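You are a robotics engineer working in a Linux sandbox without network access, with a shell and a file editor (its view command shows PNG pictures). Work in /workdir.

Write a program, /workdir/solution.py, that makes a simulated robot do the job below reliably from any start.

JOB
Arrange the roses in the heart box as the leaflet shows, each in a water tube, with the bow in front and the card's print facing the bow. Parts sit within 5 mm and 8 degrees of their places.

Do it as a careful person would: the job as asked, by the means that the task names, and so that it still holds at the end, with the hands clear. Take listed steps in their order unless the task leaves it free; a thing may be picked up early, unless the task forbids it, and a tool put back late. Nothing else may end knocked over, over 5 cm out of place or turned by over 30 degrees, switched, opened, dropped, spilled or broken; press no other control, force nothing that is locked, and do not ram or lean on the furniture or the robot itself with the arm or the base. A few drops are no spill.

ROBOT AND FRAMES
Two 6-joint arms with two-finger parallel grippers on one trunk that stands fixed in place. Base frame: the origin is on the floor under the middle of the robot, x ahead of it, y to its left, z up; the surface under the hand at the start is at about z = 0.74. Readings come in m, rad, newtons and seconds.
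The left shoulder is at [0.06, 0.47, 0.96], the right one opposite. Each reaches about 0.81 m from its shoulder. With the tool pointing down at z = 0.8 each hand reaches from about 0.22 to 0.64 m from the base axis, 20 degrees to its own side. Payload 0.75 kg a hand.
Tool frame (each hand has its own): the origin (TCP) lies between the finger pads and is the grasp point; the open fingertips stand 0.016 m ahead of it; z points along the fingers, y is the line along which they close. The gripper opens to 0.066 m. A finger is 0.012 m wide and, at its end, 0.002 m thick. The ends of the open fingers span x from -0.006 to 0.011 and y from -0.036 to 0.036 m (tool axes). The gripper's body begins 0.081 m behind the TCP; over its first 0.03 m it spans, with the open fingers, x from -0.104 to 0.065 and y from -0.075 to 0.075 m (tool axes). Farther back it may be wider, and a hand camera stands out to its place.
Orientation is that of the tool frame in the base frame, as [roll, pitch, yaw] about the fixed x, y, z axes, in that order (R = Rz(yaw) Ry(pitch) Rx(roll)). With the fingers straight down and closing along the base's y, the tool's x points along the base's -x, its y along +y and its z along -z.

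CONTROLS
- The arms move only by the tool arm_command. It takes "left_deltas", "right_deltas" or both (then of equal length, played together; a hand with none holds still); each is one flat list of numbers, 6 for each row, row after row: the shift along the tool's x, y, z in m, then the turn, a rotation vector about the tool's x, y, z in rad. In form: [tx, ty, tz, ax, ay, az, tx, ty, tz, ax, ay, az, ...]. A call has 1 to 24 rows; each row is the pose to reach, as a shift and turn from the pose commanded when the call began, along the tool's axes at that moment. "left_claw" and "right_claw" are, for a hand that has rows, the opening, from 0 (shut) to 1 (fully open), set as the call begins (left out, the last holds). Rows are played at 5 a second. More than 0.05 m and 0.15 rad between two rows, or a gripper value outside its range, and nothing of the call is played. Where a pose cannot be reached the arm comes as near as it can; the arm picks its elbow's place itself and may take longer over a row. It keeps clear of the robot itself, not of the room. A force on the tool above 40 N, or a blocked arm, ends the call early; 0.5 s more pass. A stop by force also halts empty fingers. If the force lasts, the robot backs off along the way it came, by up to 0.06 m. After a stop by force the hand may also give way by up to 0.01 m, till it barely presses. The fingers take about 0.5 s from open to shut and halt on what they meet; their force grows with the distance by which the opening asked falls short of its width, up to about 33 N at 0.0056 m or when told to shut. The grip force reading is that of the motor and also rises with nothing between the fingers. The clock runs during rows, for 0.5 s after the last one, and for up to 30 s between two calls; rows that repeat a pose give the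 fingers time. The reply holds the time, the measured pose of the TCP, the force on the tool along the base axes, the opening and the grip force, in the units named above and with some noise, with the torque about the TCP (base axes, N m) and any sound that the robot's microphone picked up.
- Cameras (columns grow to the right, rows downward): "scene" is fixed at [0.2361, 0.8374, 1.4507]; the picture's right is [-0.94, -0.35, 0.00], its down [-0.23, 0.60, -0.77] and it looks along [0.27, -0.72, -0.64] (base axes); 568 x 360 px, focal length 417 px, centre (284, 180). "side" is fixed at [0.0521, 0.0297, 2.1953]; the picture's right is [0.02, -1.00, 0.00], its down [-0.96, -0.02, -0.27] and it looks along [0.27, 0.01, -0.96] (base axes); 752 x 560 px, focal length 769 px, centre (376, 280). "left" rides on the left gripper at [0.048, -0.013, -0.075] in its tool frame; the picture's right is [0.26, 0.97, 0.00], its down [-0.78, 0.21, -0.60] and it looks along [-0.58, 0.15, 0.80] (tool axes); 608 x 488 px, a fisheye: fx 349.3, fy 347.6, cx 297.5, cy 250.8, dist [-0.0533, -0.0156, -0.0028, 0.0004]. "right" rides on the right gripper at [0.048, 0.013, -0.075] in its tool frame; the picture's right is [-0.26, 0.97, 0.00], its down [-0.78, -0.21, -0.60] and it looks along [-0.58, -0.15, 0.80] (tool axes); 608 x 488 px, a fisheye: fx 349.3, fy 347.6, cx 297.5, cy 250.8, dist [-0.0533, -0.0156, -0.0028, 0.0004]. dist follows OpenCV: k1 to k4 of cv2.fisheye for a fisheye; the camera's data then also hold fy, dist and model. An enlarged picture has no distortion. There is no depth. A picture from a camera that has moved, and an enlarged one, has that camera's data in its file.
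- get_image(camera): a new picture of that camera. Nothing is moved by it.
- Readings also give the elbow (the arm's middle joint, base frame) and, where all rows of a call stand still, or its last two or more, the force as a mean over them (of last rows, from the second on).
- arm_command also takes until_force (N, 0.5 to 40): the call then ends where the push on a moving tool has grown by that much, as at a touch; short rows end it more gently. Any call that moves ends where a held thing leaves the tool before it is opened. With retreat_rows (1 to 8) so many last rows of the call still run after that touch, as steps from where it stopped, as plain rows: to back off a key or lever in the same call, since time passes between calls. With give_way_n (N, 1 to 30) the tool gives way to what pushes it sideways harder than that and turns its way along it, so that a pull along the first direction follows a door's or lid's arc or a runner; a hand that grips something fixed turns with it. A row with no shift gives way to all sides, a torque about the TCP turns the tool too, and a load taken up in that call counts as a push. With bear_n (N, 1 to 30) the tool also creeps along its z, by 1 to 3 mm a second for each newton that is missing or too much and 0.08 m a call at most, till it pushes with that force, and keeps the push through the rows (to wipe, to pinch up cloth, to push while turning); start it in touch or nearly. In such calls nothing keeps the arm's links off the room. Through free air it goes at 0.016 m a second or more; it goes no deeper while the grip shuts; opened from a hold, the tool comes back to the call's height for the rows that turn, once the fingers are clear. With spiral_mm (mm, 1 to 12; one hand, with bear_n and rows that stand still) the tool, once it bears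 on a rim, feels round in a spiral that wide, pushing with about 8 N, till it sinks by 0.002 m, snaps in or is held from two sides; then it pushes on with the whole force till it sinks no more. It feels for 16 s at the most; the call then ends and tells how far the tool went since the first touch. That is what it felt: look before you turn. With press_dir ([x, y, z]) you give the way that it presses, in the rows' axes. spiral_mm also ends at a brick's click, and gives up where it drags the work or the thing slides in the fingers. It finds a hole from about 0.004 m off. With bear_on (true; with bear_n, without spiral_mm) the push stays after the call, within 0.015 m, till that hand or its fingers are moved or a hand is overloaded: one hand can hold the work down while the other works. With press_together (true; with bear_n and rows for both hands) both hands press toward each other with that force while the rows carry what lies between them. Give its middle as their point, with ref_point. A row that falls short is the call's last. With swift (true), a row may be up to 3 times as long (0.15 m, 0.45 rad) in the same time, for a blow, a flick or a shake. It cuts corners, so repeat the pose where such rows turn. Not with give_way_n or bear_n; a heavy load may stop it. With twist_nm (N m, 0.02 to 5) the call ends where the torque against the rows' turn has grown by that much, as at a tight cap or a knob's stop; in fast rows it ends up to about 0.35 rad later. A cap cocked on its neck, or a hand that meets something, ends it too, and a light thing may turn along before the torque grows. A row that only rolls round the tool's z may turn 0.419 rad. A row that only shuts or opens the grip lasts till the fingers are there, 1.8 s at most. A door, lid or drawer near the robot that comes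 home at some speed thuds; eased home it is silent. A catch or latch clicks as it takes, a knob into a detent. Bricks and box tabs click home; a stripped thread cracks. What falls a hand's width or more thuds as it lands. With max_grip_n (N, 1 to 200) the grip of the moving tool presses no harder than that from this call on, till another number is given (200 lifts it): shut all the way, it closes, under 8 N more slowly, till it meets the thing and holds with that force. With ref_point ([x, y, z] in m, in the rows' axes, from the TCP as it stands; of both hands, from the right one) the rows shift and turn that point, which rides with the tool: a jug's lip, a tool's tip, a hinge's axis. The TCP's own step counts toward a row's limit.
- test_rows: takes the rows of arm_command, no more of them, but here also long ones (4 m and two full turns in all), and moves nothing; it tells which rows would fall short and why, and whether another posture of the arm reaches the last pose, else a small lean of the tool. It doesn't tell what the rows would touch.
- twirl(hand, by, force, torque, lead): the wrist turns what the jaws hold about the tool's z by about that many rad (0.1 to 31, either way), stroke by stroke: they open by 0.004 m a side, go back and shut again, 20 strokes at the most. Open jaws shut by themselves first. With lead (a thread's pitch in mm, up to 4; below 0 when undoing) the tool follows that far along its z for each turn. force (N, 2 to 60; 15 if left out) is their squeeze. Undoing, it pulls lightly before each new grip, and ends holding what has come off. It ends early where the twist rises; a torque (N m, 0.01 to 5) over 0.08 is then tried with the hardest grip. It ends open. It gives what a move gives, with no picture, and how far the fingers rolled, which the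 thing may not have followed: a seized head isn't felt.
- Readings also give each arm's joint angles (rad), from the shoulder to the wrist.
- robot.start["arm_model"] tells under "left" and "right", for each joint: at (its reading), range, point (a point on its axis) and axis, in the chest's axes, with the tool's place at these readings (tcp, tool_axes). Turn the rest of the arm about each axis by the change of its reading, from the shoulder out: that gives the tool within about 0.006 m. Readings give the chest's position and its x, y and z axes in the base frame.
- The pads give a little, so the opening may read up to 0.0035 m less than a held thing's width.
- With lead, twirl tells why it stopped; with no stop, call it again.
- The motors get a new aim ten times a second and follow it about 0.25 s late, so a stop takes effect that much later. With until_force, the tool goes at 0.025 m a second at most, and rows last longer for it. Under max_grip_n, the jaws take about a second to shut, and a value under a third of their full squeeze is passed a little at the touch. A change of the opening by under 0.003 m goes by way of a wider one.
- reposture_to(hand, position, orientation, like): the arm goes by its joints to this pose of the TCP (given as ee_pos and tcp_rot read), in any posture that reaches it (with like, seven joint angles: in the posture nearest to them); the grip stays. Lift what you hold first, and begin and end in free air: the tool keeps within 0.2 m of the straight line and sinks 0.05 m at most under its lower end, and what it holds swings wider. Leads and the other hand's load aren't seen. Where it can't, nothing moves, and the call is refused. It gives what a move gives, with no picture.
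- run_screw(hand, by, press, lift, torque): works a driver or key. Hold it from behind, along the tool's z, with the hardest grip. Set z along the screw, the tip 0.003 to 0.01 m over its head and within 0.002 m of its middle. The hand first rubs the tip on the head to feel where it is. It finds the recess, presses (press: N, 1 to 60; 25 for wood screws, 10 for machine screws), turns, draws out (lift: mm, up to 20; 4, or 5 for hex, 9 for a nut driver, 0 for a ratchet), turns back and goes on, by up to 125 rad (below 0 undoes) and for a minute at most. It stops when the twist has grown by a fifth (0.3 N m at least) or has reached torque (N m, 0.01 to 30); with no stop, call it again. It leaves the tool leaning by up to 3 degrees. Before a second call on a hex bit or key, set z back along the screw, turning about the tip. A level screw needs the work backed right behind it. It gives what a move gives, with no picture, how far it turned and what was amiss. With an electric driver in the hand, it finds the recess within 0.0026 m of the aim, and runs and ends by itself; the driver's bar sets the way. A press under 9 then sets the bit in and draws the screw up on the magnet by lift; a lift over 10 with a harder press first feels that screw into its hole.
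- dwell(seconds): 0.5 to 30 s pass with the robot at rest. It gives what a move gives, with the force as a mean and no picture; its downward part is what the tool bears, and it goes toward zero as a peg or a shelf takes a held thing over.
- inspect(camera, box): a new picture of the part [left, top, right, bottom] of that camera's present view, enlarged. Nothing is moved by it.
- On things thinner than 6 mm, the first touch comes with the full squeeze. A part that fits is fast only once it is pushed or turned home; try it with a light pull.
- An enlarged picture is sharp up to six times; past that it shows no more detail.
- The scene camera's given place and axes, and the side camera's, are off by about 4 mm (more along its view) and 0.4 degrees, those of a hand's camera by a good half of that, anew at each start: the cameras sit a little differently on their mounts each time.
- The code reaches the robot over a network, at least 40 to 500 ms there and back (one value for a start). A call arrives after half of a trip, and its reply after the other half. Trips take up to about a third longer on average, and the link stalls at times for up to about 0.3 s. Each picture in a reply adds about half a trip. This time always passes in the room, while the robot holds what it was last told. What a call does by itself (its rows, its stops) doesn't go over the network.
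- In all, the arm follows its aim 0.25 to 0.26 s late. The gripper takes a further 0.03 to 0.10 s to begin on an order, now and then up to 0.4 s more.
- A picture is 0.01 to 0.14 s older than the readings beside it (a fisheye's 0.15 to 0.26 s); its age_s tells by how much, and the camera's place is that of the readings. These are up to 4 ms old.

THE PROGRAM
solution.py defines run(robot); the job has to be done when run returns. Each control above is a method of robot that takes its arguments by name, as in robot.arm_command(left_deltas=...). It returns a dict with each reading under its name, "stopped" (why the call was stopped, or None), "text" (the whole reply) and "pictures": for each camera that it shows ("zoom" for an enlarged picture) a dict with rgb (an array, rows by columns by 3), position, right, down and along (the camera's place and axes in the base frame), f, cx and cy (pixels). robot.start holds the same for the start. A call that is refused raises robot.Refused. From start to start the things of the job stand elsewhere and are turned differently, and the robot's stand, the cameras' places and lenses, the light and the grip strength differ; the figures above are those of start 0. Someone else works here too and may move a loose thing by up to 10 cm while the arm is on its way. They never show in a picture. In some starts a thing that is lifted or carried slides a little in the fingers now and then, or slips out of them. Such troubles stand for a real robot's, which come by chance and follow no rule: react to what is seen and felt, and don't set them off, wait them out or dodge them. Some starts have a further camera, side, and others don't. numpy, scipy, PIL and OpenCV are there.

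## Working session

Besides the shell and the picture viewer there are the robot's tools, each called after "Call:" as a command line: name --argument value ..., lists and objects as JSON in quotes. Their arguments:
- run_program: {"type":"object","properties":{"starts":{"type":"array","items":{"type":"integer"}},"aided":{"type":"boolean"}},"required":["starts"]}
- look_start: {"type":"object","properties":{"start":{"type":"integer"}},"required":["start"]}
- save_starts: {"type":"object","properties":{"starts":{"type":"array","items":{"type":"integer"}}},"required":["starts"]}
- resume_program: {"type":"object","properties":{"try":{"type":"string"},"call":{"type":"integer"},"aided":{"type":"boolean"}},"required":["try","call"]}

Start 0 reads:
time: 0.0
left_ee_pos: [0.3388, 0.0974, 0.9932]
left_tcp_rot: [3.126, -0.01, 3.138]
left_contact_force: [-0.8, -0.2, -0.9]
left_ft_torque: [-0.04, -0.02, -0.01]
left_finger_gap: 0.0659
left_finger_force: 0.1
left_joint angles: [0.929, 0.393, 0.0, 1.25, 0.0, 1.518, 0.923]
left_elbow: [0.1621, 0.3341, 1.2141]
right_ee_pos: [0.3777, -0.1763, 0.9699]
right_tcp_rot: [-3.131, -0.009, -3.138]
right_contact_force: [0.6, -0.2, 0.3]
right_ft_torque: [-0.04, 0.01, -0.01]
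right_finger_gap: 0.0659
right_finger_force: 0.0
right_joint angles: [0.747, 0.286, 0.0, 1.489, -0.002, 1.381, 0.744]
right_elbow: [0.1641, -0.3739, 1.2308]
chest position: [0.0001, 0.0, 0.96]
chest axes: [[1.0, 0.0, 0.0], [0.0, 1.0, 0.0], [0.0, 0.0, 1.0]]
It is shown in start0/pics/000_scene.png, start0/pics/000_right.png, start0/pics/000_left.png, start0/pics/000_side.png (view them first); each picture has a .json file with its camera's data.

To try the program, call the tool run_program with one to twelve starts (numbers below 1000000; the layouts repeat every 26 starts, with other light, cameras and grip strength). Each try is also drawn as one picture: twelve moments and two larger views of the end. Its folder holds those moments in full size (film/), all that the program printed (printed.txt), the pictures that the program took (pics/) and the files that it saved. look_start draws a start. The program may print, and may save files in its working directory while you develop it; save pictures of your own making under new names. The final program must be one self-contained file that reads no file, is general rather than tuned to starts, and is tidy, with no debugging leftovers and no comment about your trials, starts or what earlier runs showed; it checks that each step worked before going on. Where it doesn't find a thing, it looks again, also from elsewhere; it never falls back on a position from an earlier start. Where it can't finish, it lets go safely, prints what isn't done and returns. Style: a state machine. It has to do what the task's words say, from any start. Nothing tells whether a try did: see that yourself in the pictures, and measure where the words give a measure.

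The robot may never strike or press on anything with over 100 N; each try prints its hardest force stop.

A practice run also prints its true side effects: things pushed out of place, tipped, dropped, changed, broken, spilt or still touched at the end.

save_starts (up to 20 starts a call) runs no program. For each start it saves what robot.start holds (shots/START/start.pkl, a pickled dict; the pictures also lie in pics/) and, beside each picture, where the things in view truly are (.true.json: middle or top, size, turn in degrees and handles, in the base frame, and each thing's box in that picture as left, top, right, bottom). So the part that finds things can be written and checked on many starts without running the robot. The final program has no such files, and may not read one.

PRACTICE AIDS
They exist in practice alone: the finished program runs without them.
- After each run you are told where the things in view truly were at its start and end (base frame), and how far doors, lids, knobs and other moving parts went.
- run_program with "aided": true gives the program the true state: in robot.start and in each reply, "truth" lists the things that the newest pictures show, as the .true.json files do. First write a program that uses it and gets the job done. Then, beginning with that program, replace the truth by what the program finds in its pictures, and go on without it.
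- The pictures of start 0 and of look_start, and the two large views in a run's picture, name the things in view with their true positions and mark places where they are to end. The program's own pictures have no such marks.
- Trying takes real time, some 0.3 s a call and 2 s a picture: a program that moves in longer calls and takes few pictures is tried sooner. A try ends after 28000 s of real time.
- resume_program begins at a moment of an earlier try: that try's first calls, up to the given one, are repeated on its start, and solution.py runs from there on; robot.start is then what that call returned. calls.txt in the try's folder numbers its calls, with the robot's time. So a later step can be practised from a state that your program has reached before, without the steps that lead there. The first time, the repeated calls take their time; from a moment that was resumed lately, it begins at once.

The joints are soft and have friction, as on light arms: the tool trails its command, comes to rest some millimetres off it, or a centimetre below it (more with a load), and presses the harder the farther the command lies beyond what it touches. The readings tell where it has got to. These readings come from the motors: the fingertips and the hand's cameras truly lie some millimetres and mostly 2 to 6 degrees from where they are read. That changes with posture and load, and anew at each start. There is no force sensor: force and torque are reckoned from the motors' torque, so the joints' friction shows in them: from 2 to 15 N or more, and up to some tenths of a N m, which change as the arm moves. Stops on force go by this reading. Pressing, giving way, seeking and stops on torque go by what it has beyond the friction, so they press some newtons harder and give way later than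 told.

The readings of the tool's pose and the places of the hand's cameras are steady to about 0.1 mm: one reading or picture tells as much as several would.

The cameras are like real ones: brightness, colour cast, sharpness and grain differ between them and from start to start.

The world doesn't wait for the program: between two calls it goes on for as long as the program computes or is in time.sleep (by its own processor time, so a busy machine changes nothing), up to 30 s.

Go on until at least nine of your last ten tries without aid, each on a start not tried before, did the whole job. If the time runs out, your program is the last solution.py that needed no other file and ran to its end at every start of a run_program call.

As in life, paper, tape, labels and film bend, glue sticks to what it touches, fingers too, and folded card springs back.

```bash
cd /workdir && ls -laR . | head -50 && nproc && free -g && python3 -V && cat start0/pics/*.json
```

```text
.:
total 16
drwxr-xr-x  4 agent agent 4096 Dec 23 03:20 .
drwxr-xr-x 22 root  root  4096 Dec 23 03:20 ..
drwxr-xr-x  2 agent agent 4096 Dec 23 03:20 pics
drwxr-xr-x  3 agent agent 4096 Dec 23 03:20 start0

./pics:
total 8
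drwxr-xr-x 2 agent agent 4096 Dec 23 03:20 .
drwxr-xr-x 4 agent agent 4096 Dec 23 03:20 ..

./start0:
total 12
drwxr-xr-x 3 agent agent 4096 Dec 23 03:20 .
drwxr-xr-x 4 agent agent 4096 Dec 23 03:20 ..
drwxr-xr-x 2 agent agent 4096 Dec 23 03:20 pics

./start0/pics:
total 1704
drwxr-xr-x 2 agent agent   4096 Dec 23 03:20 .
drwxr-xr-x 3 agent agent   4096 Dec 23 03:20 ..
-rw-r--r-- 1 agent agent    275 Jan  1  1970 000_left.json
-rw-r--r-- 1 agent agent 381839 Jan  1  1970 000_left.png
-rw-r--r-- 1 agent agent    279 Jan  1  1970 000_right.json
-rw-r--r-- 1 agent agent 469350 Jan  1  1970 000_right.png
-rw-r--r-- 1 agent agent    199 Jan  1  1970 000_scene.json
-rw-r--r-- 1 agent agent 278150 Jan  1  1970 000_scene.png
-rw-r--r-- 1 agent agent    197 Jan  1  1970 000_side.json
-rw-r--r-- 1 agent agent 585702 Jan  1  1970 000_side.png
2
               total        used        free      shared  buff/cache   available
Mem:               3           0           3           0           0           3
Swap:              0           0           0
Python 3.13.15
{"position": [0.2921, 0.084, 1.0695], "right": [-0.2511, 0.9678, 0.0177], "down": [0.7825, 0.1922, 0.5922], "along": [0.5697, 0.1626, -0.8057], "f": 349.3, "cx": 297.5, "cy": 250.8, "fy": 347.6, "dist": [-0.0533, -0.0156, -0.0028, 0.0004], "model": "fisheye", "age_s": 0.253}{"position": [0.3313, -0.1627, 1.0451], "right": [0.2534, 0.9673, -0.0123], "down": [0.7819, -0.1973, 0.5914], "along": [0.5697, -0.1595, -0.8063], "f": 349.3, "cx": 297.5, "cy": 250.8, "fy": 347.6, "dist": [-0.0533, -0.0156, -0.0028, 0.0004], "model": "fisheye", "age_s": 0.172}{"position": [0.2361, 0.8374, 1.4507], "right": [-0.9363, -0.3512, 0.0], "down": [-0.2261, 0.6026, -0.7653], "along": [0.2688, -0.7166, -0.6437], "f": 416.8, "cx": 284.0, "cy": 180.0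, "age_s": 0.089}{"position": [0.0521, 0.0297, 2.1953], "right": [0.0249, -0.9997, 0.0], "down": [-0.9638, -0.024, -0.2654], "along": [0.2653, 0.0066, -0.9641], "f": 769.3, "cx": 376.0, "cy": 280.0, "age_s": 0.084}
```

View /workdir/start0/pics/000_scene.png

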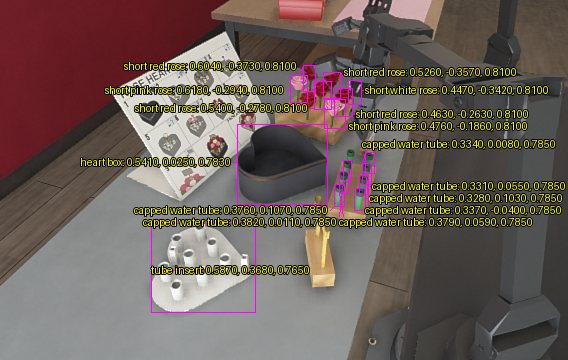

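View /workdir/start0/pics/000_side.png

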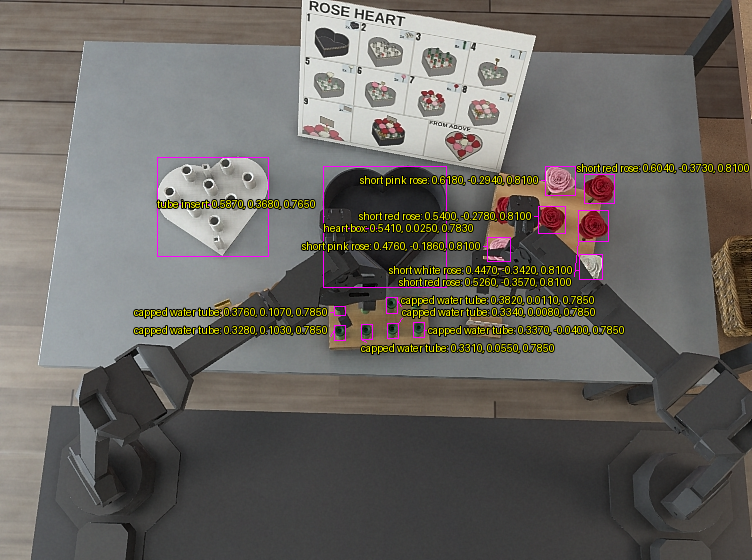

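View /workdir/start0/pics/000_left.png

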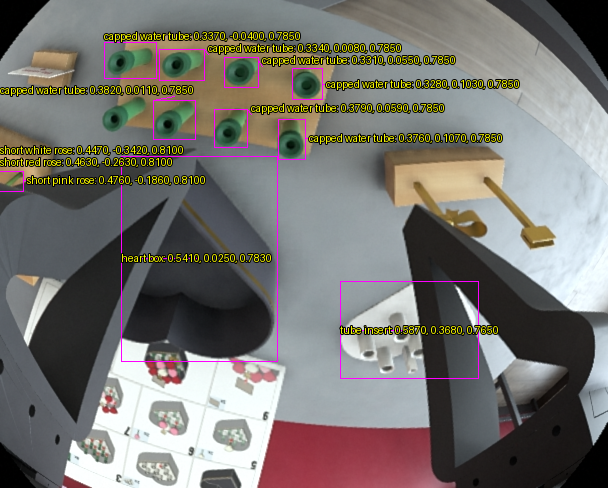

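View /workdir/start0/pics/000_right.png

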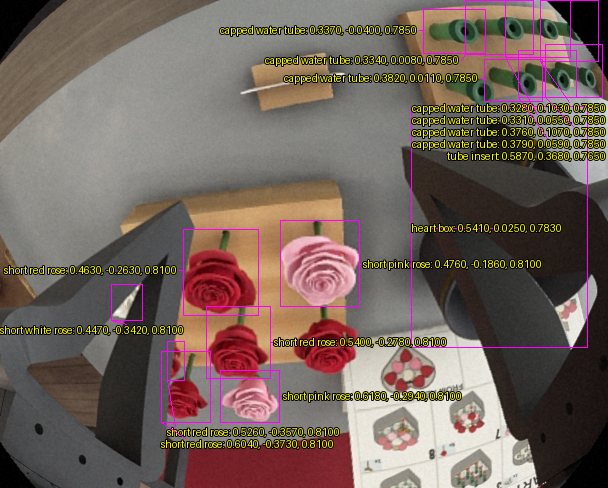

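Call:
save_starts --starts '[0,1,2,3,4,5,6,7,8,9,10,11,12]'

```text
shots/0: start.pkl, pics/000_scene.true.json, pics/000_right.true.json, pics/000_left.true.json, pics/000_side.true.json
shots/1: start.pkl, pics/000_scene.true.json, pics/000_right.true.json, pics/000_left.true.json, pics/000_side.true.json
shots/2: start.pkl, pics/000_scene.true.json, pics/000_right.true.json, pics/000_left.true.json, pics/000_side.true.json
shots/3: start.pkl, pics/000_scene.true.json, pics/000_right.true.json, pics/000_left.true.json, pics/000_side.true.json
shots/4: start.pkl, pics/000_scene.true.json, pics/000_right.true.json, pics/000_left.true.json, pics/000_side.true.json
shots/5: start.pkl, pics/000_scene.true.json, pics/000_right.true.json, pics/000_left.true.json, pics/000_side.true.json
shots/6: start.pkl, pics/000_scene.true.json, pics/000_right.true.json, pics/000_left.true.json, pics/000_side.true.json
shots/7: start.pkl, pics/000_scene.true.json, pics/000_right.true.json, pics/000_left.true.json, pics/000_side.true.json
shots/8: start.pkl, pics/000_scene.true.json, pics/000_right.true.json, pics/000_left.true.json, pics/000_side.true.json
shots/9: start.pkl, pics/000_scene.true.json, pics/000_right.true.json, pics/000_left.true.json, pics/000_side.true.json
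shots/10: start.pkl, pics/000_scene.true.json, pics/000_right.true.json, pics/000_left.true.json, pics/000_side.true.json
shots/11: start.pkl, pics/000_scene.true.json, pics/000_right.true.json, pics/000_left.true.json, pics/000_side.true.json
shots/12: start.pkl, pics/000_scene.true.json, pics/000_right.true.json, pics/000_left.true.json, pics/000_side.true.json
```

Call:
save_starts --starts '[13,14,15,16,17,18,19,20,21,22,23,24,25]'

```text
shots/13: start.pkl, pics/000_scene.true.json, pics/000_right.true.json, pics/000_left.true.json, pics/000_side.true.json
shots/14: start.pkl, pics/000_scene.true.json, pics/000_right.true.json, pics/000_left.true.json, pics/000_side.true.json
shots/15: start.pkl, pics/000_scene.true.json, pics/000_right.true.json, pics/000_left.true.json, pics/000_side.true.json
shots/16: start.pkl, pics/000_scene.true.json, pics/000_right.true.json, pics/000_left.true.json, pics/000_side.true.json
shots/17: start.pkl, pics/000_scene.true.json, pics/000_right.true.json, pics/000_left.true.json, pics/000_side.true.json
shots/18: start.pkl, pics/000_scene.true.json, pics/000_right.true.json, pics/000_left.true.json, pics/000_side.true.json
shots/19: start.pkl, pics/000_scene.true.json, pics/000_right.true.json, pics/000_left.true.json, pics/000_side.true.json
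shots/20: start.pkl, pics/000_scene.true.json, pics/000_right.true.json, pics/000_left.true.json, pics/000_side.true.json
shots/21: start.pkl, pics/000_scene.true.json, pics/000_right.true.json, pics/000_left.true.json, pics/000_side.true.json
shots/22: start.pkl, pics/000_scene.true.json, pics/000_right.true.json, pics/000_left.true.json, pics/000_side.true.json
shots/23: start.pkl, pics/000_scene.true.json, pics/000_right.true.json, pics/000_left.true.json, pics/000_side.true.json
shots/24: start.pkl, pics/000_scene.true.json, pics/000_right.true.json, pics/000_left.true.json, pics/000_side.true.json
shots/25: start.pkl, pics/000_scene.true.json, pics/000_right.true.json, pics/000_left.true.json, pics/000_side.true.json
```

```bash
cd /workdir && ls -R shots/0 && for f in shots/0/pics/*.true.json; do echo $f; cat $f; echo; done | head -150; python3 -c "
import pickle
s=pickle.load(open('shots/0/start.pkl','rb'))
for k,v in s.items():
    if k=='pictures':
        for c,p in v.items(): print(c,{a:(b if a!='rgb' else b.shape) for a,b in p.items()})
    else: print(k,':',v)
"; pip list 2>/dev/null
```

```text
shots/0:
pics
start.pkl

shots/0/pics:
000_left.json
000_left.png
000_left.true.json
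000_right.json
000_right.png
000_right.true.json
000_scene.json
000_scene.png
000_scene.true.json
000_side.json
000_side.png
000_side.true.json
shots/0/pics/000_left.true.json
{"time_s": 0.0, "things": [{"name": "heart box", "centre": [0.541, 0.025, 0.783], "size": [0.233, 0.216, 0.086], "yaw": -86.0, "tilt": 0, "foot_top_z": [0.74, 0.826], "box": [121, 156, 277, 361]}, {"name": "tube insert", "centre": [0.587, 0.368, 0.765], "size": [0.223, 0.204, 0.05], "yaw": -77.0, "tilt": 0, "foot_top_z": [0.74, 0.79], "box": [340, 281, 478, 378]}, {"name": "capped water tube", "centre": [0.328, 0.103, 0.785], "size": [0.019, 0.019, 0.075], "yaw": -86.0, "tilt": 0, "foot_top_z": [0.748, 0.823], "box": [292, 68, 322, 99]}, {"name": "short red rose", "centre": [0.54, -0.278, 0.81], "size": [0.052, 0.052, 0.123], "yaw": -101.0, "tilt": 1, "foot_top_z": [0.748, 0.872]}, {"name": "capped water tube", "centre": [0.331, 0.055, 0.785], "size": [0.019, 0.019, 0.075], "yaw": -86.0, "tilt": 0, "foot_top_z": [0.748, 0.823], "box": [224, 57, 258, 87]}, {"name": "short pink rose", "centre": [0.476, -0.186, 0.81], "size": [0.052, 0.052, 0.123], "yaw": -54.0, "tilt": 1, "foot_top_z": [0.748, 0.872], "box": [-8, 171, 23, 191]}, {"name": "capped water tube", "centre": [0.334, 0.008, 0.785], "size": [0.019, 0.019, 0.075], "yaw": -86.0, "tilt": 0, "foot_top_z": [0.748, 0.823], "box": [159, 49, 204, 80]}, {"name": "short pink rose", "centre": [0.618, -0.294, 0.81], "size": [0.052, 0.052, 0.123], "yaw": -7.0, "tilt": 1, "foot_top_z": [0.748, 0.872]}, {"name": "capped water tube", "centre": [0.337, -0.04, 0.785], "size": [0.019, 0.019, 0.075], "yaw": -86.0, "tilt": 0, "foot_top_z": [0.748, 0.823], "box": [104, 42, 156, 78]}, {"name": "short white rose", "centre": [0.447, -0.342, 0.81], "size": [0.052, 0.052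, 0.123], "yaw": 40.0, "tilt": 1, "foot_top_z": [0.747, 0.872], "box": [-49, 139, -37, 154]}, {"name": "capped water tube", "centre": [0.376, 0.107, 0.785], "size": [0.019, 0.019, 0.075], "yaw": -86.0, "tilt": 0, "foot_top_z": [0.748, 0.823], "box": [278, 119, 305, 159]}, {"name": "short red rose", "centre": [0.526, -0.357, 0.81], "size": [0.052, 0.052, 0.123], "yaw": 87.0, "tilt": 1, "foot_top_z": [0.747, 0.872]}, {"name": "capped water tube", "centre": [0.379, 0.059, 0.785], "size": [0.019, 0.019, 0.075], "yaw": -86.0, "tilt": 0, "foot_top_z": [0.748, 0.823], "box": [214, 109, 247, 147]}, {"name": "short red rose", "centre": [0.463, -0.263, 0.81], "size": [0.052, 0.052, 0.123], "yaw": 134.0, "tilt": 1, "foot_top_z": [0.747, 0.872], "box": [-55, 143, -10, 186]}, {"name": "capped water tube", "centre": [0.382, 0.011, 0.785], "size": [0.019, 0.019, 0.075], "yaw": -86.0, "tilt": 0, "foot_top_z": [0.748, 0.823], "box": [153, 100, 195, 139]}, {"name": "short red rose", "centre": [0.604, -0.373, 0.81], "size": [0.052, 0.052, 0.123], "yaw": -179.0, "tilt": 1, "foot_top_z": [0.748, 0.872]}]}
shots/0/pics/000_right.true.json
{"time_s": 0.0, "things": [{"name": "heart box", "centre": [0.541, 0.025, 0.783], "size": [0.233, 0.216, 0.086], "yaw": -86.0, "tilt": 0, "foot_top_z": [0.74, 0.826], "box": [411, 106, 587, 347]}, {"name": "tube insert", "centre": [0.587, 0.368, 0.765], "size": [0.223, 0.204, 0.05], "yaw": -77.0, "tilt": 0, "foot_top_z": [0.74, 0.79], "box": [616, 129, 650, 184]}, {"name": "capped water tube", "centre": [0.328, 0.103, 0.785], "size": [0.019, 0.019, 0.075], "yaw": -86.0, "tilt": 0, "foot_top_z": [0.748, 0.823], "box": [540, 0, 598, 61]}, {"name": "short red rose", "centre": [0.54, -0.278, 0.81], "size": [0.052, 0.052, 0.123], "yaw": -101.0, "tilt": 1, "foot_top_z":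 [0.748, 0.872], "box": [206, 306, 270, 378]}, {"name": "capped water tube", "centre": [0.331, 0.055, 0.785], "size": [0.019, 0.019, 0.075], "yaw": -86.0, "tilt": 0, "foot_top_z": [0.748, 0.823], "box": [505, -2, 570, 57]}, {"name": "short pink rose", "centre": [0.476, -0.186, 0.81], "size": [0.052, 0.052, 0.123], "yaw": -54.0, "tilt": 1, "foot_top_z": [0.748, 0.872], "box": [280, 220, 359, 306]}, {"name": "capped water tube", "centre": [0.334, 0.008, 0.785], "size": [0.019, 0.019, 0.075], "yaw": -86.0, "tilt": 0, "foot_top_z": [0.748, 0.823], "box": [465, 0, 533, 54]}, {"name": "short pink rose", "centre": [0.618, -0.294, 0.81], "size": [0.052, 0.052, 0.123], "yaw": -7.0, "tilt": 1, "foot_top_z": [0.748, 0.872], "box": [220, 370, 279, 422]}, {"name": "capped water tube", "centre": [0.337, -0.04, 0.785], "size": [0.019, 0.019, 0.075], "yaw": -86.0, "tilt": 0, "foot_top_z": [0.748, 0.823], "box": [423, 9, 485, 53]}, {"name": "short white rose", "centre": [0.447, -0.342, 0.81], "size": [0.052, 0.052, 0.123], "yaw": 40.0, "tilt": 1, "foot_top_z": [0.747, 0.872], "box": [111, 284, 142, 320]}, {"name": "capped water tube", "centre": [0.376, 0.107, 0.785], "size": [0.019, 0.019, 0.075], "yaw": -86.0, "tilt": 0, "foot_top_z": [0.748, 0.823], "box": [545, 44, 602, 97]}, {"name": "short red rose", "centre": [0.526, -0.357, 0.81], "size": [0.052, 0.052, 0.123], "yaw": 87.0, "tilt": 1, "foot_top_z": [0.747, 0.872], "box": [167, 341, 184, 380]}, {"name": "capped water tube", "centre": [0.379, 0.059, 0.785], "size": [0.019, 0.019, 0.075], "yaw": -86.0, "tilt": 0, "foot_top_z": [0.748, 0.823], "box": [518, 50, 576, 97]}, {"name": "short red rose", "centre": [0.463, -0.263, 0.81], "size": [0.052, 0.052, 0.123], "yaw": 134.0, "tilt": 1, "foot_top_z": [0.747, 0.872], "box": [183, 229, 258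, 315]}, {"name": "capped water tube", "centre": [0.382, 0.011, 0.785], "size": [0.019, 0.019, 0.075], "yaw": -86.0, "tilt": 0, "foot_top_z": [0.748, 0.823], "box": [484, 59, 542, 101]}, {"name": "short red rose", "centre": [0.604, -0.373, 0.81], "size": [0.052, 0.052, 0.123], "yaw": -179.0, "tilt": 1, "foot_top_z": [0.748, 0.872], "box": [161, 351, 210, 422]}]}
shots/0/pics/000_scene.true.json
{"time_s": 0.0, "things": [{"name": "heart box", "centre": [0.541, 0.025, 0.783], "size": [0.233, 0.216, 0.086], "yaw": -86.0, "tilt": 0, "foot_top_z": [0.74, 0.826], "box": [237, 124, 327, 204]}, {"name": "tube insert", "centre": [0.587, 0.368, 0.765], "size": [0.223, 0.204, 0.05], "yaw": -77.0, "tilt": 0, "foot_top_z": [0.74, 0.79], "box": [151, 223, 255, 312]}, {"name": "capped water tube", "centre": [0.328, 0.103, 0.785], "size": [0.019, 0.019, 0.075], "yaw": -86.0, "tilt": 0, "foot_top_z": [0.748, 0.823], "box": [354, 188, 365, 210]}, {"name": "short red rose", "centre": [0.54, -0.278, 0.81], "size": [0.052, 0.052, 0.123], "yaw": -101.0, "tilt": 1, "foot_top_z": [0.748, 0.872], "box": [314, 81, 331, 109]}, {"name": "capped water tube", "centre": [0.331, 0.055, 0.785], "size": [0.019, 0.019, 0.075], "yaw": -86.0, "tilt": 0, "foot_top_z": [0.748, 0.823], "box": [359, 175, 368, 194]}, {"name": "short pink rose", "centre": [0.476, -0.186, 0.81], "size": [0.052, 0.052, 0.123], "yaw": -54.0, "tilt": 1, "foot_top_z": [0.748, 0.872], "box": [324, 99, 345, 128]}, {"name": "capped water tube", "centre": [0.334, 0.008, 0.785], "size": [0.019, 0.019, 0.075], "yaw": -86.0, "tilt": 0, "foot_top_z": [0.748, 0.823], "box": [362, 163, 371, 184]}, {"name": "short pink rose", "centre": [0.618, -0.294, 0.81], "size": [0.052, 0.052, 0.123], "yaw": -7.0, "tilt": 1, "foot_top_z": [0.748, 0.872], "box":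 [290, 75, 307, 102]}, {"name": "capped water tube", "centre": [0.337, -0.04, 0.785], "size": [0.019, 0.019, 0.075], "yaw": -86.0, "tilt": 0, "foot_top_z": [0.748, 0.823], "box": [365, 152, 374, 173]}, {"name": "short white rose", "centre": [0.447, -0.342, 0.81], "size": [0.052, 0.052, 0.123], "yaw": 40.0, "tilt": 1, "foot_top_z": [0.747, 0.872], "box": [348, 80, 361, 104]}, {"name": "capped water tube", "centre": [0.376, 0.107, 0.785], "size": [0.019, 0.019, 0.075], "yaw": -86.0, "tilt": 0, "foot_top_z": [0.748, 0.823], "box": [334, 184, 344, 206]}, {"name": "short red rose", "centre": [0.526, -0.357, 0.81], "size": [0.052, 0.052, 0.123], "yaw": 87.0, "tilt": 1, "foot_top_z": [0.747, 0.872], "box": [323, 72, 340, 98]}, {"name": "capped water tube", "centre": [0.379, 0.059, 0.785], "size": [0.019, 0.019, 0.075], "yaw": -86.0, "tilt": 0, "foot_top_z": [0.748, 0.823], "box": [339, 171, 348, 193]}, {"name": "short red rose", "centre": [0.463, -0.263, 0.81], "size": [0.052, 0.052, 0.123], "yaw": 134.0, "tilt": 1, "foot_top_z": [0.747, 0.872], "box": [334, 88, 352, 116]}, {"name": "capped water tube", "centre": [0.382, 0.011, 0.785], "size": [0.019, 0.019, 0.075], "yaw": -86.0, "tilt": 0, "foot_top_z": [0.748, 0.823], "box": [343, 160, 351, 181]}, {"name": "short red rose", "centre": [0.604, -0.373, 0.81], "size": [0.052, 0.052, 0.123], "yaw": -179.0, "tilt": 1, "foot_top_z": [0.748, 0.872], "box": [303, 65, 315, 91]}]}
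shots/0/pics/000_side.true.json
{"time_s": 0.0, "things": [{"name": "heart box", "centre": [0.541, 0.025, 0.783], "size": [0.233, 0.216, 0.086], "yaw": -86.0, "tilt": 0, "foot_top_z": [0.74, 0.826], "box": [323, 166, 446, 287]}, {"name": "tube insert", "centre": [0.587, 0.368, 0.765], "size": [0.223, 0.204, 0.05], "yaw": -77.0, "tilt": 0, "foot_top_z": [0.74, 0.79], "box": [157, 157, 268, 256]}, {"name": "capped water tube", "centre": [0.328, 0.103, 0.785], "size": [0.019, 0.019, 0.075], "yaw": -86.0, "tilt": 0, "foot_top_z": [0.748, 0.823], "box": [334, 325, 345, 340]}, {"name": "short red rose", "centre": [0.54, -0.278, 0.81], "size": [0.052, 0.052, 0.123], "yaw": -101.0, "tilt": 1, "foot_top_z": [0.748, 0.872], "box": [538, 206, 565, 233]}, {"name": "capped water tube", "centre": [0.331, 0.055, 0.785], "size": [0.019, 0.019, 0.075], "yaw": -86.0, "tilt": 0, "foot_top_z": [0.748, 0.823], "box": [361, 324, 372, 339]}, {"name": "short pink rose", "centre": [0.476, -0.186, 0.81], "size": [0.052, 0.052, 0.123], "yaw": -54.0, "tilt": 1, "foot_top_z": [0.748, 0.872], "box": [487, 237, 510, 261]}, {"name": "capped water tube", "centre": [0.334, 0.008, 0.785], "size": [0.019, 0.019, 0.075], "yaw": -86.0, "tilt": 0, "foot_top_z": [0.748, 0.823], "box": [387, 323, 398, 338]}, {"name": "short pink rose", "centre": [0.618, -0.294, 0.81], "size": [0.052, 0.052, 0.123], "yaw": -7.0, "tilt": 1, "foot_top_z": [0.748, 0.872], "box": [545, 166, 575, 195]}, {"name": "capped water tube", "centre": [0.337, -0.04, 0.785], "size": [0.019, 0.019, 0.075], "yaw": -86.0, "tilt": 0, "foot_top_z": [0.748, 0.823], "box": [413, 322, 424, 337]}, {"name": "short white rose", "centre": [0.447, -0.342, 0.81], "size": [0.052, 0.052, 0.123], "yaw": 40.0, "tilt": 1, "foot_top_z": [0.747, 0.872], "box": [579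, 254, 602, 279]}, {"name": "capped water tube", "centre": [0.376, 0.107, 0.785], "size": [0.019, 0.019, 0.075], "yaw": -86.0, "tilt": 0, "foot_top_z": [0.748, 0.823], "box": [334, 306, 345, 315]}, {"name": "short red rose", "centre": [0.526, -0.357, 0.81], "size": [0.052, 0.052, 0.123], "yaw": 87.0, "tilt": 1, "foot_top_z": [0.747, 0.872], "box": [578, 210, 608, 241]}, {"name": "capped water tube", "centre": [0.379, 0.059, 0.785], "size": [0.019, 0.019, 0.075], "yaw": -86.0, "tilt": 0, "foot_top_z": [0.748, 0.823]}, {"name": "short red rose", "centre": [0.463, -0.263, 0.81], "size": [0.052, 0.052, 0.123], "yaw": 134.0, "tilt": 1, "foot_top_z": [0.747, 0.872]}, {"name": "capped water tube", "centre": [0.382, 0.011, 0.785], "size": [0.019, 0.019, 0.075], "yaw": -86.0, "tilt": 0, "foot_top_z": [0.748, 0.823], "box": [386, 297, 397, 313]}, {"name": "short red rose", "centre": [0.604, -0.373, 0.81], "size": [0.052, 0.052, 0.123], "yaw": -179.0, "tilt": 1, "foot_top_z": [0.748, 0.872], "box": [584, 174, 614, 203]}]}
stopped : None
text : time: 0.0
left_ee_pos: [0.3388, 0.0974, 0.9932]
left_tcp_rot: [3.126, -0.01, 3.138]
left_contact_force: [-0.8, -0.2, -0.9]
left_ft_torque: [-0.04, -0.02, -0.01]
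left_finger_gap: 0.0659
left_finger_force: 0.1
left_joint angles: [0.929, 0.393, 0.0, 1.25, 0.0, 1.518, 0.923]
left_elbow: [0.1621, 0.3341, 1.2141]
right_ee_pos: [0.3777, -0.1763, 0.9699]
right_tcp_rot: [-3.131, -0.009, -3.138]
right_contact_force: [0.6, -0.2, 0.3]
right_ft_torque: [-0.04, 0.01, -0.01]
right_finger_gap: 0.0659
right_finger_force: 0.0
right_joint angles: [0.747, 0.286, 0.0, 1.489, -0.002, 1.381, 0.744]
right_elbow: [0.1641, -0.3739, 1.2308]
chest position: [0.0001, 0.0, 0.96]
chest axes: [[1.0, 0.0, 0.0], [0.0, 1.0, 0.0], [0.0, 0.0, 1.0]]
time : 0.0
left_ee_pos : [0.3388, 0.0974, 0.9932]
left_tcp_rot : [3.126, -0.01, 3.138]
left_contact_force : [-0.8, -0.2, -0.9]
left_ft_torque : [-0.04, -0.02, -0.01]
left_finger_gap : 0.0659
left_finger_force : 0.1
left_joint angles : [0.929, 0.393, 0.0, 1.25, 0.0, 1.518, 0.923]
left_elbow : [0.1621, 0.3341, 1.2141]
right_ee_pos : [0.3777, -0.1763, 0.9699]
right_tcp_rot : [-3.131, -0.009, -3.138]
right_contact_force : [0.6, -0.2, 0.3]
right_ft_torque : [-0.04, 0.01, -0.01]
right_finger_gap : 0.0659
right_finger_force : 0.0
right_joint angles : [0.747, 0.286, 0.0, 1.489, -0.002, 1.381, 0.744]
right_elbow : [0.1641, -0.3739, 1.2308]
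chest position : [0.0001, 0.0, 0.96]
chest axes : [[1.0, 0.0, 0.0], [0.0, 1.0, 0.0], [0.0, 0.0, 1.0]]
scene {'position': array([0.2361, 0.8374, 1.4507]), 'right': array([-0.9363, -0.3512,  0.    ]), 'down': array([-0.2261,  0.6026, -0.7653]), 'along': array([ 0.2688, -0.7166, -0.6437]), 'f': 416.8, 'cx': 284.0, 'cy': 180.0, 'age_s': 0.089, 'rgb': (360, 568, 3)}
right {'position': array([ 0.3313, -0.1627,  1.0451]), 'right': array([ 0.2534,  0.9673, -0.0123]), 'down': array([ 0.7819, -0.1973,  0.5914]), 'along': array([ 0.5697, -0.1595, -0.8063]), 'f': 349.3, 'cx': 297.5, 'cy': 250.8, 'fy': 347.6, 'dist': array([-0.0533, -0.0156, -0.0028,  0.0004]), 'model': 'fisheye', 'age_s': 0.172, 'rgb': (488, 608, 3)}
left {'position': array([0.2921, 0.084 , 1.0695]), 'right': array([-0.2511,  0.9678,  0.0177]), 'down': array([0.7825, 0.1922, 0.5922]), 'along': array([ 0.5697,  0.1626, -0.8057]), 'f': 349.3, 'cx': 297.5, 'cy': 250.8, 'fy': 347.6, 'dist': array([-0.0533, -0.0156, -0.0028,  0.0004]), 'model': 'fisheye', 'age_s': 0.253, 'rgb': (488, 608, 3)}
side {'position': array([0.0521, 0.0297, 2.1953]), 'right': array([ 0.0249, -0.9997,  0.    ]), 'down': array([-0.9638, -0.024 , -0.2654]), 'along': array([ 0.2653,  0.0066, -0.9641]), 'f': 769.3, 'cx': 376.0, 'cy': 280.0, 'age_s': 0.084, 'rgb': (560, 752, 3)}
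arm_model : {'left': {'at': [0.92869, 0.39305, 0.0, 1.24931, -0.00052, 1.51756, 0.92363], 'range': [[-3.05433, 3.05433], [-1.81514, 1.22173], [0.0, 0.0], [0.03491, 3.10669], [-3.05433, 3.05433], [-1.8326, 2.19911], [-3.05433, 3.05433]], 'point': [[0.06, 0.47, -0.048], [0.06, 0.47, 0.0], [0.06, 0.47, 0.0], [0.1617, 0.3339, 0.2543], [0.2812, 0.1742, 0.24], [0.3409, 0.0943, 0.2329], [0.3398, 0.0959, 0.1282]], 'axis': [[0.0, 0.0, -1.0], [0.8009, 0.5989, 0.0], [0.0, 0.0, 0.0], [0.8009, 0.5989, 0.0], [-0.5973, 0.7988, 0.0714], [0.8009, 0.5988, 0.0004], [0.0106, -0.0149, 0.9998]], 'slides': [False, False, False, False, False, False, False], 'tcp': [0.3389, 0.0973, 0.0332], 'tool_axes': [[-0.9999, 0.0042, 0.0099], [0.0044, 0.9999, 0.0149], [-0.0098, 0.0149, -0.9998]]}, 'right': {'at': [0.74683, 0.28693, 0.0, 1.48964, -0.00105, 1.38003, 0.74316], 'range': [[-3.05433, 3.05433], [-1.81514, 1.22173], [0.0, 0.0], [0.03491, 3.10669], [-3.05433, 3.05433], [-1.8326, 2.19911], [-3.05433, 3.05433]], 'point': [[0.06, -0.47, -0.0481], [0.06, -0.47, 0.0], [0.06, -0.47, 0.0], [0.1642, -0.3735, 0.2709], [0.3079, -0.2405, 0.23], [0.3797, -0.174, 0.2096], [0.3787, -0.1752, 0.1048]], 'axis': [[0.0, 0.0, 1.0], [-0.6793, 0.7339, 0.0], [0.0, 0.0, 0.0], [-0.6793, 0.7339, 0.0], [0.7184, 0.665, -0.2044], [-0.6795, 0.7337, -0.0011], [-0.0103, -0.011, -0.9999]], 'slides': [False, False, False, False, False, False, False], 'tcp': [0.3778, -0.1762, 0.0098], 'tool_axes': [[-1.0, -0.003, 0.0095], [-0.0031, 0.9999, -0.011], [-0.0095, -0.011, -0.9999]]}}
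```

```bash
cd /workdir && mkdir -p dev out && cat > dev/montage.py <<'E'
import sys,cv2,numpy as np
def montage(ims,cols,scale=1.0,labels=None):
    ims=[cv2.imread(i) if isinstance(i,str) else i for i in ims]
    ims=[cv2.resize(i,None,fx=scale,fy=scale,interpolation=cv2.INTER_AREA if scale<1 else cv2.INTER_CUBIC) for i in ims]
    h=max(i.shape[0] for i in ims);w=max(i.shape[1] for i in ims)
    rows=(len(ims)+cols-1)//cols
    M=np.zeros((rows*h,cols*w,3),np.uint8)
    for k,i in enumerate(ims):
        if i.ndim==2:i=cv2.cvtColor(i,cv2.COLOR_GRAY2BGR)
        i=i.copy()
        if labels: cv2.putText(i,str(labels[k]),(4,16),0,0.55,(0,255,255),2)
        M[k//cols*h:k//cols*h+i.shape[0],k%cols*w:k%cols*w+i.shape[1]]=i
    return M
if __name__=='__main__':
    out,cols,scale=sys.argv[1],int(sys.argv[2]),float(sys.argv[3])
    fs=sys.argv[4:]
    cv2.imwrite(out,montage(fs,cols,scale,[f.split('/')[-1][:-4] if 'shots' not in f else f.split('/')[1] for f in fs]))
E
python3 - <<'E'
import sys; sys.path.insert(0,'dev')
from montage import *
import json,pickle
for a,b in ((0,12),(12,26)):
    ims=[cv2.imread(f'shots/{s}/pics/000_side.png')[:430] for s in range(a,b)]
    cv2.imwrite(f'out/side{a}.png',montage(ims,3 if a==0 else 4,0.8 if a==0 else 0.65,list(range(a,b))))
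for s in range(26):
    st=pickle.load(open(f'shots/{s}/start.pkl','rb'))
    T={}
    for c in st['pictures']:
        for t in json.load(open(f'shots/{s}/pics/000_{c}.true.json'))['things']:
            T[(t['name'],tuple(t['centre']))]=t
    T=list(T.values())
    from collections import Counter
    print(s,dict(Counter(t['name'] for t in T)))
    for t in T:
        if 'rose' not in t['name'] and 'water' not in t['name']: print('   ',t['name'],t['centre'],t['size'],t['yaw'])
    print('    tubes',np.mean([t['centre'] for t in T if 'water' in t['name']],0).round(3),[t for t in T if 'water' in t['name']][0]['yaw'],'roses',np.mean([t['centre'] for t in T if 'rose' in t['name']],0).round(3), 'scene',st['pictures']['scene']['position'],st['pictures']['scene']['rgb'].shape,st['pictures']['scene']['f'],st['pictures']['left']['rgb'].shape,st['pictures']['left']['f'],st['pictures']['left'].get('model'),st['arm_model']['left']['point'][1],st['chest position'])
import cv2,scipy;print(cv2.__version__,scipy.__version__,np.__version__)
E
```

```text
0 {'heart box': 1, 'tube insert': 1, 'capped water tube': 7, 'short red rose': 4, 'short pink rose': 2, 'short white rose': 1}
    heart box [0.541, 0.025, 0.783] [0.233, 0.216, 0.086] -86.0
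    tube insert [0.587, 0.368, 0.765] [0.223, 0.204, 0.05] -77.0
    tubes [0.352 0.043 0.785] -86.0 roses [ 0.525 -0.299  0.81 ] scene [0.2361 0.8374 1.4507] (360, 568, 3) 416.8 (488, 608, 3) 349.3 fisheye [0.06, 0.47, 0.0] [0.0001, 0.0, 0.96]
1 {'heart box': 1, 'tube insert': 1, 'capped water tube': 7, 'short red rose': 4, 'short pink rose': 2, 'short white rose': 1}
    heart box [0.581, 0.094, 0.783] [0.233, 0.216, 0.086] -96.0
    tube insert [0.537, 0.408, 0.765] [0.223, 0.204, 0.05] 1.0
    tubes [0.35  0.091 0.785] -93.0 roses [ 0.546 -0.193  0.81 ] scene [ 0.2337 -0.5884  1.5277] (360, 568, 3) 480.8 (488, 608, 3) 349.3 fisheye [0.06, 0.47, 0.0] [-0.0001, -0.0001, 0.9601]
2 {'heart box': 1, 'tube insert': 1, 'capped water tube': 7, 'short red rose': 4, 'short pink rose': 2, 'short white rose': 1}
    heart box [0.501, 0.163, 0.783] [0.233, 0.216, 0.086] -106.0
    tube insert [0.513, 0.523, 0.765] [0.223, 0.204, 0.05] -177.0
    tubes [0.278 0.128 0.785] -88.0 roses [ 0.511 -0.164  0.81 ] scene [ 0.0844 -0.3639  1.672 ] (360, 568, 3) 494.5 (488, 608, 3) 349.3 fisheye [0.06, 0.47, 0.0] [-0.0001, 0.0002, 0.9601]
3 {'heart box': 1, 'tube insert': 1, 'capped water tube': 7, 'short red rose': 4, 'short pink rose': 2, 'short white rose': 1}
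    heart box [0.552, 0.072, 0.783] [0.233, 0.216, 0.086] -93.0
    tube insert [0.605, 0.363, 0.765] [0.223, 0.204, 0.05] -90.0
    tubes [0.344 0.093 0.785] -86.0 roses [ 0.561 -0.228  0.81 ] scene [ 0.1671 -0.9056  1.6007] (360, 568, 3) 364.1 (488, 608, 3) 349.3 fisheye [0.06, 0.47, 0.0] [0.0, -0.0001, 0.9599]
4 {'heart box': 1, 'tube insert': 1, 'capped water tube': 7, 'short red rose': 4, 'short pink rose': 2, 'short white rose': 1}
    heart box [0.545, 0.103, 0.783] [0.233, 0.216, 0.086] -88.0
    tube insert [0.547, 0.431, 0.765] [0.223, 0.204, 0.05] -83.0
    tubes [0.339 0.129 0.785] -90.0 roses [ 0.568 -0.207  0.81 ] scene [-0.4821 -0.6319  2.2207] (360, 568, 3) 494.5 (488, 608, 3) 349.3 fisheye [0.06, 0.47, 0.0] [-0.0, 0.0001, 0.96]
5 {'heart box': 1, 'tube insert': 1, 'capped water tube': 7, 'short red rose': 4, 'short pink rose': 2, 'short white rose': 1}
    heart box [0.551, 0.09, 0.783] [0.233, 0.216, 0.086] -88.0
    tube insert [0.594, 0.385, 0.765] [0.223, 0.204, 0.05] -91.0
    tubes [0.365 0.095 0.785] -88.0 roses [ 0.571 -0.206  0.81 ] scene [ 0.0866 -0.8809  1.6957] (360, 568, 3) 494.5 (488, 608, 3) 349.3 fisheye [0.06, 0.47, 0.0] [-0.0, -0.0002, 0.9599]
6 {'heart box': 1, 'tube insert': 1, 'capped water tube': 7, 'short red rose': 4, 'short pink rose': 2, 'short white rose': 1}
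    heart box [0.52, 0.157, 0.783] [0.233, 0.216, 0.086] -87.0
    tube insert [0.515, 0.433, 0.765] [0.223, 0.204, 0.05] 168.0
    tubes [0.294 0.148 0.785] -89.0 roses [ 0.508 -0.159  0.81 ] scene [0.0968 0.9077 1.4026] (360, 568, 3) 494.5 (488, 608, 3) 349.3 fisheye [0.06, 0.47, 0.0] [-0.0001, -0.0, 0.9599]
7 {'heart box': 1, 'tube insert': 1, 'capped water tube': 7, 'short red rose': 4, 'short pink rose': 2, 'short white rose': 1}
    heart box [0.573, 0.052, 0.783] [0.233, 0.216, 0.086] -94.0
    tube insert [0.567, 0.359, 0.765] [0.223, 0.204, 0.05] 96.0
    tubes [0.342 0.037 0.785] -86.0 roses [ 0.539 -0.264  0.81 ] scene [0.2907 0.8339 1.4555] (360, 568, 3) 420.3 (488, 608, 3) 349.3 fisheye [0.06, 0.47, 0.0] [-0.0002, -0.0001, 0.9601]
8 {'heart box': 1, 'tube insert': 1, 'capped water tube': 7, 'short red rose': 4, 'short pink rose': 2, 'short white rose': 1}
    heart box [0.544, 0.18, 0.783] [0.233, 0.216, 0.086] -90.0
    tube insert [0.57, 0.441, 0.765] [0.223, 0.204, 0.05] -80.0
    tubes [0.363 0.188 0.785] -86.0 roses [ 0.569 -0.092  0.81 ] scene [-0.1316 -0.5309  1.6968] (360, 568, 3) 434.1 (488, 608, 3) 349.3 fisheye [0.06, 0.47, 0.0] [-0.0, 0.0001, 0.9601]
9 {'heart box': 1, 'tube insert': 1, 'capped water tube': 7, 'short red rose': 4, 'short pink rose': 2, 'short white rose': 1}
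    heart box [0.443, 0.026, 0.783] [0.233, 0.216, 0.086] -85.0
    tube insert [0.469, 0.308, 0.765] [0.223, 0.204, 0.05] -77.0
    tubes [0.243 0.038 0.785] -91.0 roses [ 0.467 -0.267  0.81 ] scene [ 0.1763 -0.7133  1.4935] (360, 568, 3) 494.5 (488, 608, 3) 349.3 fisheye [0.06, 0.47, 0.0] [0.0, 0.0001, 0.96]
10 {'heart box': 1, 'tube insert': 1, 'capped water tube': 7, 'short red rose': 4, 'short pink rose': 2, 'short white rose': 1}
    heart box [0.489, 0.073, 0.783] [0.233, 0.216, 0.086] -86.0
    tube insert [0.501, 0.4, 0.765] [0.223, 0.204, 0.05] -74.0
    tubes [0.282 0.085 0.785] -94.0 roses [ 0.513 -0.244  0.81 ] scene [ 0.0049 -0.7276  1.7439] (360, 568, 3) 365.0 (488, 608, 3) 349.3 fisheye [0.06, 0.47, 0.0] [-0.0, 0.0, 0.96]
11 {'heart box': 1, 'tube insert': 1, 'capped water tube': 7, 'short red rose': 4, 'short pink rose': 2, 'short white rose': 1}
    heart box [0.608, 0.071, 0.783] [0.233, 0.216, 0.086] -89.0
    tube insert [0.576, 0.368, 0.765] [0.223, 0.204, 0.05] 85.0
    tubes [0.38  0.038 0.785] -91.0 roses [ 0.592 -0.264  0.81 ] scene [ 0.1538 -0.8671  1.6556] (360, 568, 3) 350.2 (488, 608, 3) 349.3 fisheye [0.06, 0.47, 0.0] [-0.0001, -0.0, 0.96]
12 {'heart box': 1, 'tube insert': 1, 'capped water tube': 7, 'short red rose': 4, 'short pink rose': 2, 'short white rose': 1}
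    heart box [0.617, 0.131, 0.783] [0.233, 0.216, 0.086] -97.0
    tube insert [0.642, 0.408, 0.765] [0.223, 0.204, 0.05] -87.0
    tubes [0.405 0.14  0.785] -90.0 roses [ 0.593 -0.168  0.81 ] scene [0.3881 0.813  1.5341] (360, 568, 3) 313.1 (488, 608, 3) 349.3 fisheye [0.06, 0.47, 0.0] [-0.0, -0.0001, 0.9599]
13 {'heart box': 1, 'tube insert': 1, 'capped water tube': 7, 'short red rose': 4, 'short pink rose': 2, 'short white rose': 1}
    heart box [0.544, 0.002, 0.783] [0.233, 0.216, 0.086] -98.0
    tube insert [0.595, 0.303, 0.765] [0.223, 0.204, 0.05] -82.0
    tubes [0.339 0.041 0.785] -84.0 roses [ 0.53  -0.286  0.81 ] scene [ 0.5304 -0.654   1.5635] (360, 568, 3) 443.3 (488, 608, 3) 349.3 fisheye [0.06, 0.47, 0.0] [0.0002, 0.0001, 0.9598]
14 {'heart box': 1, 'tube insert': 1, 'capped water tube': 7, 'short red rose': 4, 'short pink rose': 2, 'short white rose': 1}
    heart box [0.511, 0.011, 0.783] [0.233, 0.216, 0.086] -88.0
    tube insert [0.523, 0.301, 0.765] [0.223, 0.204, 0.05] -95.0
    tubes [0.311 0.041 0.785] -93.0 roses [ 0.486 -0.295  0.81 ] scene [ 0.5787 -0.6436  1.5326] (360, 568, 3) 429.6 (488, 608, 3) 349.3 fisheye [0.06, 0.47, 0.0] [0.0001, -0.0, 0.96]
15 {'heart box': 1, 'tube insert': 1, 'capped water tube': 7, 'short red rose': 4, 'short pink rose': 2, 'short white rose': 1}
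    heart box [0.494, 0.03, 0.783] [0.233, 0.216, 0.086] -90.0
    tube insert [0.431, 0.287, 0.765] [0.223, 0.204, 0.05] -89.0
    tubes [0.308 0.037 0.785] -99.0 roses [ 0.5   -0.262  0.81 ] scene [ 0.3203 -0.716   1.4629] (360, 568, 3) 457.8 (488, 608, 3) 349.3 fisheye [0.06, 0.47, 0.0] [-0.0002, 0.0, 0.9601]
16 {'heart box': 1, 'tube insert': 1, 'capped water tube': 7, 'short red rose': 4, 'short pink rose': 2, 'short white rose': 1}
    heart box [0.467, -0.052, 0.783] [0.233, 0.216, 0.086] -97.0
    tube insert [0.492, 0.271, 0.765] [0.223, 0.204, 0.05] -90.0
    tubes [ 0.252 -0.006  0.785] -95.0 roses [ 0.461 -0.346  0.81 ] scene [ 0.8537 -0.655   1.3912] (360, 568, 3) 425.4 (488, 608, 3) 349.3 fisheye [0.06, 0.47, 0.0] [-0.0, 0.0001, 0.9601]
17 {'heart box': 1, 'tube insert': 1, 'capped water tube': 7, 'short red rose': 4, 'short pink rose': 2, 'short white rose': 1}
    heart box [0.602, 0.136, 0.783] [0.233, 0.216, 0.086] -95.0
    tube insert [0.494, 0.484, 0.765] [0.223, 0.204, 0.05] 167.0
    tubes [0.409 0.079 0.785] -90.0 roses [ 0.601 -0.224  0.81 ] scene [0.2699 1.2025 1.7054] (360, 568, 3) 441.2 (488, 608, 3) 349.3 fisheye [0.06, 0.47, 0.0] [-0.0001, 0.0, 0.9599]
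18 {'heart box': 1, 'tube insert': 1, 'capped water tube': 7, 'short red rose': 4, 'short pink rose': 2, 'short white rose': 1}
    heart box [0.494, 0.144, 0.783] [0.233, 0.216, 0.086] -94.0
    tube insert [0.466, 0.409, 0.765] [0.223, 0.204, 0.05] -91.0
    tubes [0.304 0.134 0.785] -87.0 roses [ 0.491 -0.165  0.81 ] scene [ 0.7054 -0.2844  1.6752] (360, 568, 3) 364.2 (488, 608, 3) 349.3 fisheye [0.06, 0.47, 0.0] [0.0001, -0.0001, 0.9599]
19 {'heart box': 1, 'tube insert': 1, 'capped water tube': 7, 'short red rose': 4, 'short pink rose': 2, 'short white rose': 1}
    heart box [0.489, -0.011, 0.783] [0.233, 0.216, 0.086] -90.0
    tube insert [0.444, 0.264, 0.765] [0.223, 0.204, 0.05] -67.0
    tubes [ 0.241 -0.008  0.785] -83.0 roses [ 0.437 -0.309  0.81 ] scene [1.1994 0.3535 1.7775] (360, 568, 3) 494.5 (488, 608, 3) 349.3 fisheye [0.06, 0.47, 0.0] [-0.0, 0.0, 0.9601]
20 {'heart box': 1, 'tube insert': 1, 'capped water tube': 7, 'short red rose': 4, 'short pink rose': 2, 'short white rose': 1}
    heart box [0.5, 0.019, 0.783] [0.233, 0.216, 0.086] -89.0
    tube insert [0.523, 0.303, 0.765] [0.223, 0.204, 0.05] 173.0
    tubes [ 0.31  -0.017  0.785] -87.0 roses [ 0.512 -0.319  0.81 ] scene [0.265  0.8034 1.3971] (360, 568, 3) 427.5 (488, 608, 3) 349.3 fisheye [0.06, 0.47, 0.0] [-0.0, -0.0, 0.9601]
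21 {'heart box': 1, 'tube insert': 1, 'capped water tube': 7, 'short red rose': 4, 'short pink rose': 2, 'short white rose': 1}
    heart box [0.505, 0.062, 0.783] [0.233, 0.216, 0.086] -88.0
    tube insert [0.508, 0.382, 0.765] [0.223, 0.204, 0.05] 3.0
    tubes [0.313 0.09  0.785] -90.0 roses [ 0.509 -0.252  0.81 ] scene [0.8824 0.8118 1.8419] (360, 568, 3) 494.5 (488, 608, 3) 349.3 fisheye [0.06, 0.47, 0.0] [0.0, -0.0001, 0.9599]
22 {'heart box': 1, 'tube insert': 1, 'capped water tube': 7, 'short red rose': 4, 'short pink rose': 2, 'short white rose': 1}
    heart box [0.547, 0.141, 0.783] [0.233, 0.216, 0.086] -93.0
    tube insert [0.559, 0.407, 0.765] [0.223, 0.204, 0.05] 168.0
    tubes [0.355 0.14  0.785] -88.0 roses [ 0.543 -0.205  0.81 ] scene [ 0.0902 -0.3797  1.6839] (360, 568, 3) 480.0 (488, 608, 3) 349.3 fisheye [0.06, 0.47, 0.0] [0.0001, -0.0001, 0.96]
23 {'heart box': 1, 'tube insert': 1, 'capped water tube': 7, 'short red rose': 4, 'short pink rose': 2, 'short white rose': 1}
    heart box [0.5, 0.049, 0.783] [0.233, 0.216, 0.086] -95.0
    tube insert [0.621, 0.371, 0.765] [0.223, 0.204, 0.05] 107.0
    tubes [0.309 0.036 0.785] -90.0 roses [ 0.489 -0.241  0.81 ] scene [0.1564 0.769  1.5018] (360, 568, 3) 441.1 (488, 608, 3) 349.3 fisheye [0.06, 0.47, 0.0] [-0.0, 0.0001, 0.96]
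24 {'heart box': 1, 'tube insert': 1, 'capped water tube': 7, 'short red rose': 4, 'short pink rose': 2, 'short white rose': 1}
    heart box [0.477, 0.036, 0.783] [0.233, 0.216, 0.086] -80.0
    tube insert [0.5, 0.385, 0.765] [0.223, 0.204, 0.05] -102.0
    tubes [ 0.276 -0.011  0.785] -91.0 roses [ 0.488 -0.306  0.81 ] scene [-0.4955  0.9822  2.1348] (360, 568, 3) 494.5 (488, 608, 3) 349.3 fisheye [0.06, 0.47, 0.0] [0.0001, 0.0, 0.9601]
25 {'heart box': 1, 'tube insert': 1, 'capped water tube': 7, 'short red rose': 4, 'short pink rose': 2, 'short white rose': 1}
    heart box [0.45, 0.084, 0.783] [0.233, 0.216, 0.086] -88.0
    tube insert [0.52, 0.397, 0.765] [0.223, 0.204, 0.05] -104.0
    tubes [0.245 0.085 0.785] -82.0 roses [ 0.439 -0.235  0.81 ] scene [1.149  0.3058 1.896 ] (360, 568, 3) 494.5 (488, 608, 3) 349.3 fisheye [0.06, 0.47, 0.0] [-0.0001, 0.0, 0.9601]
4.12.0 1.16.1 2.3.5
```

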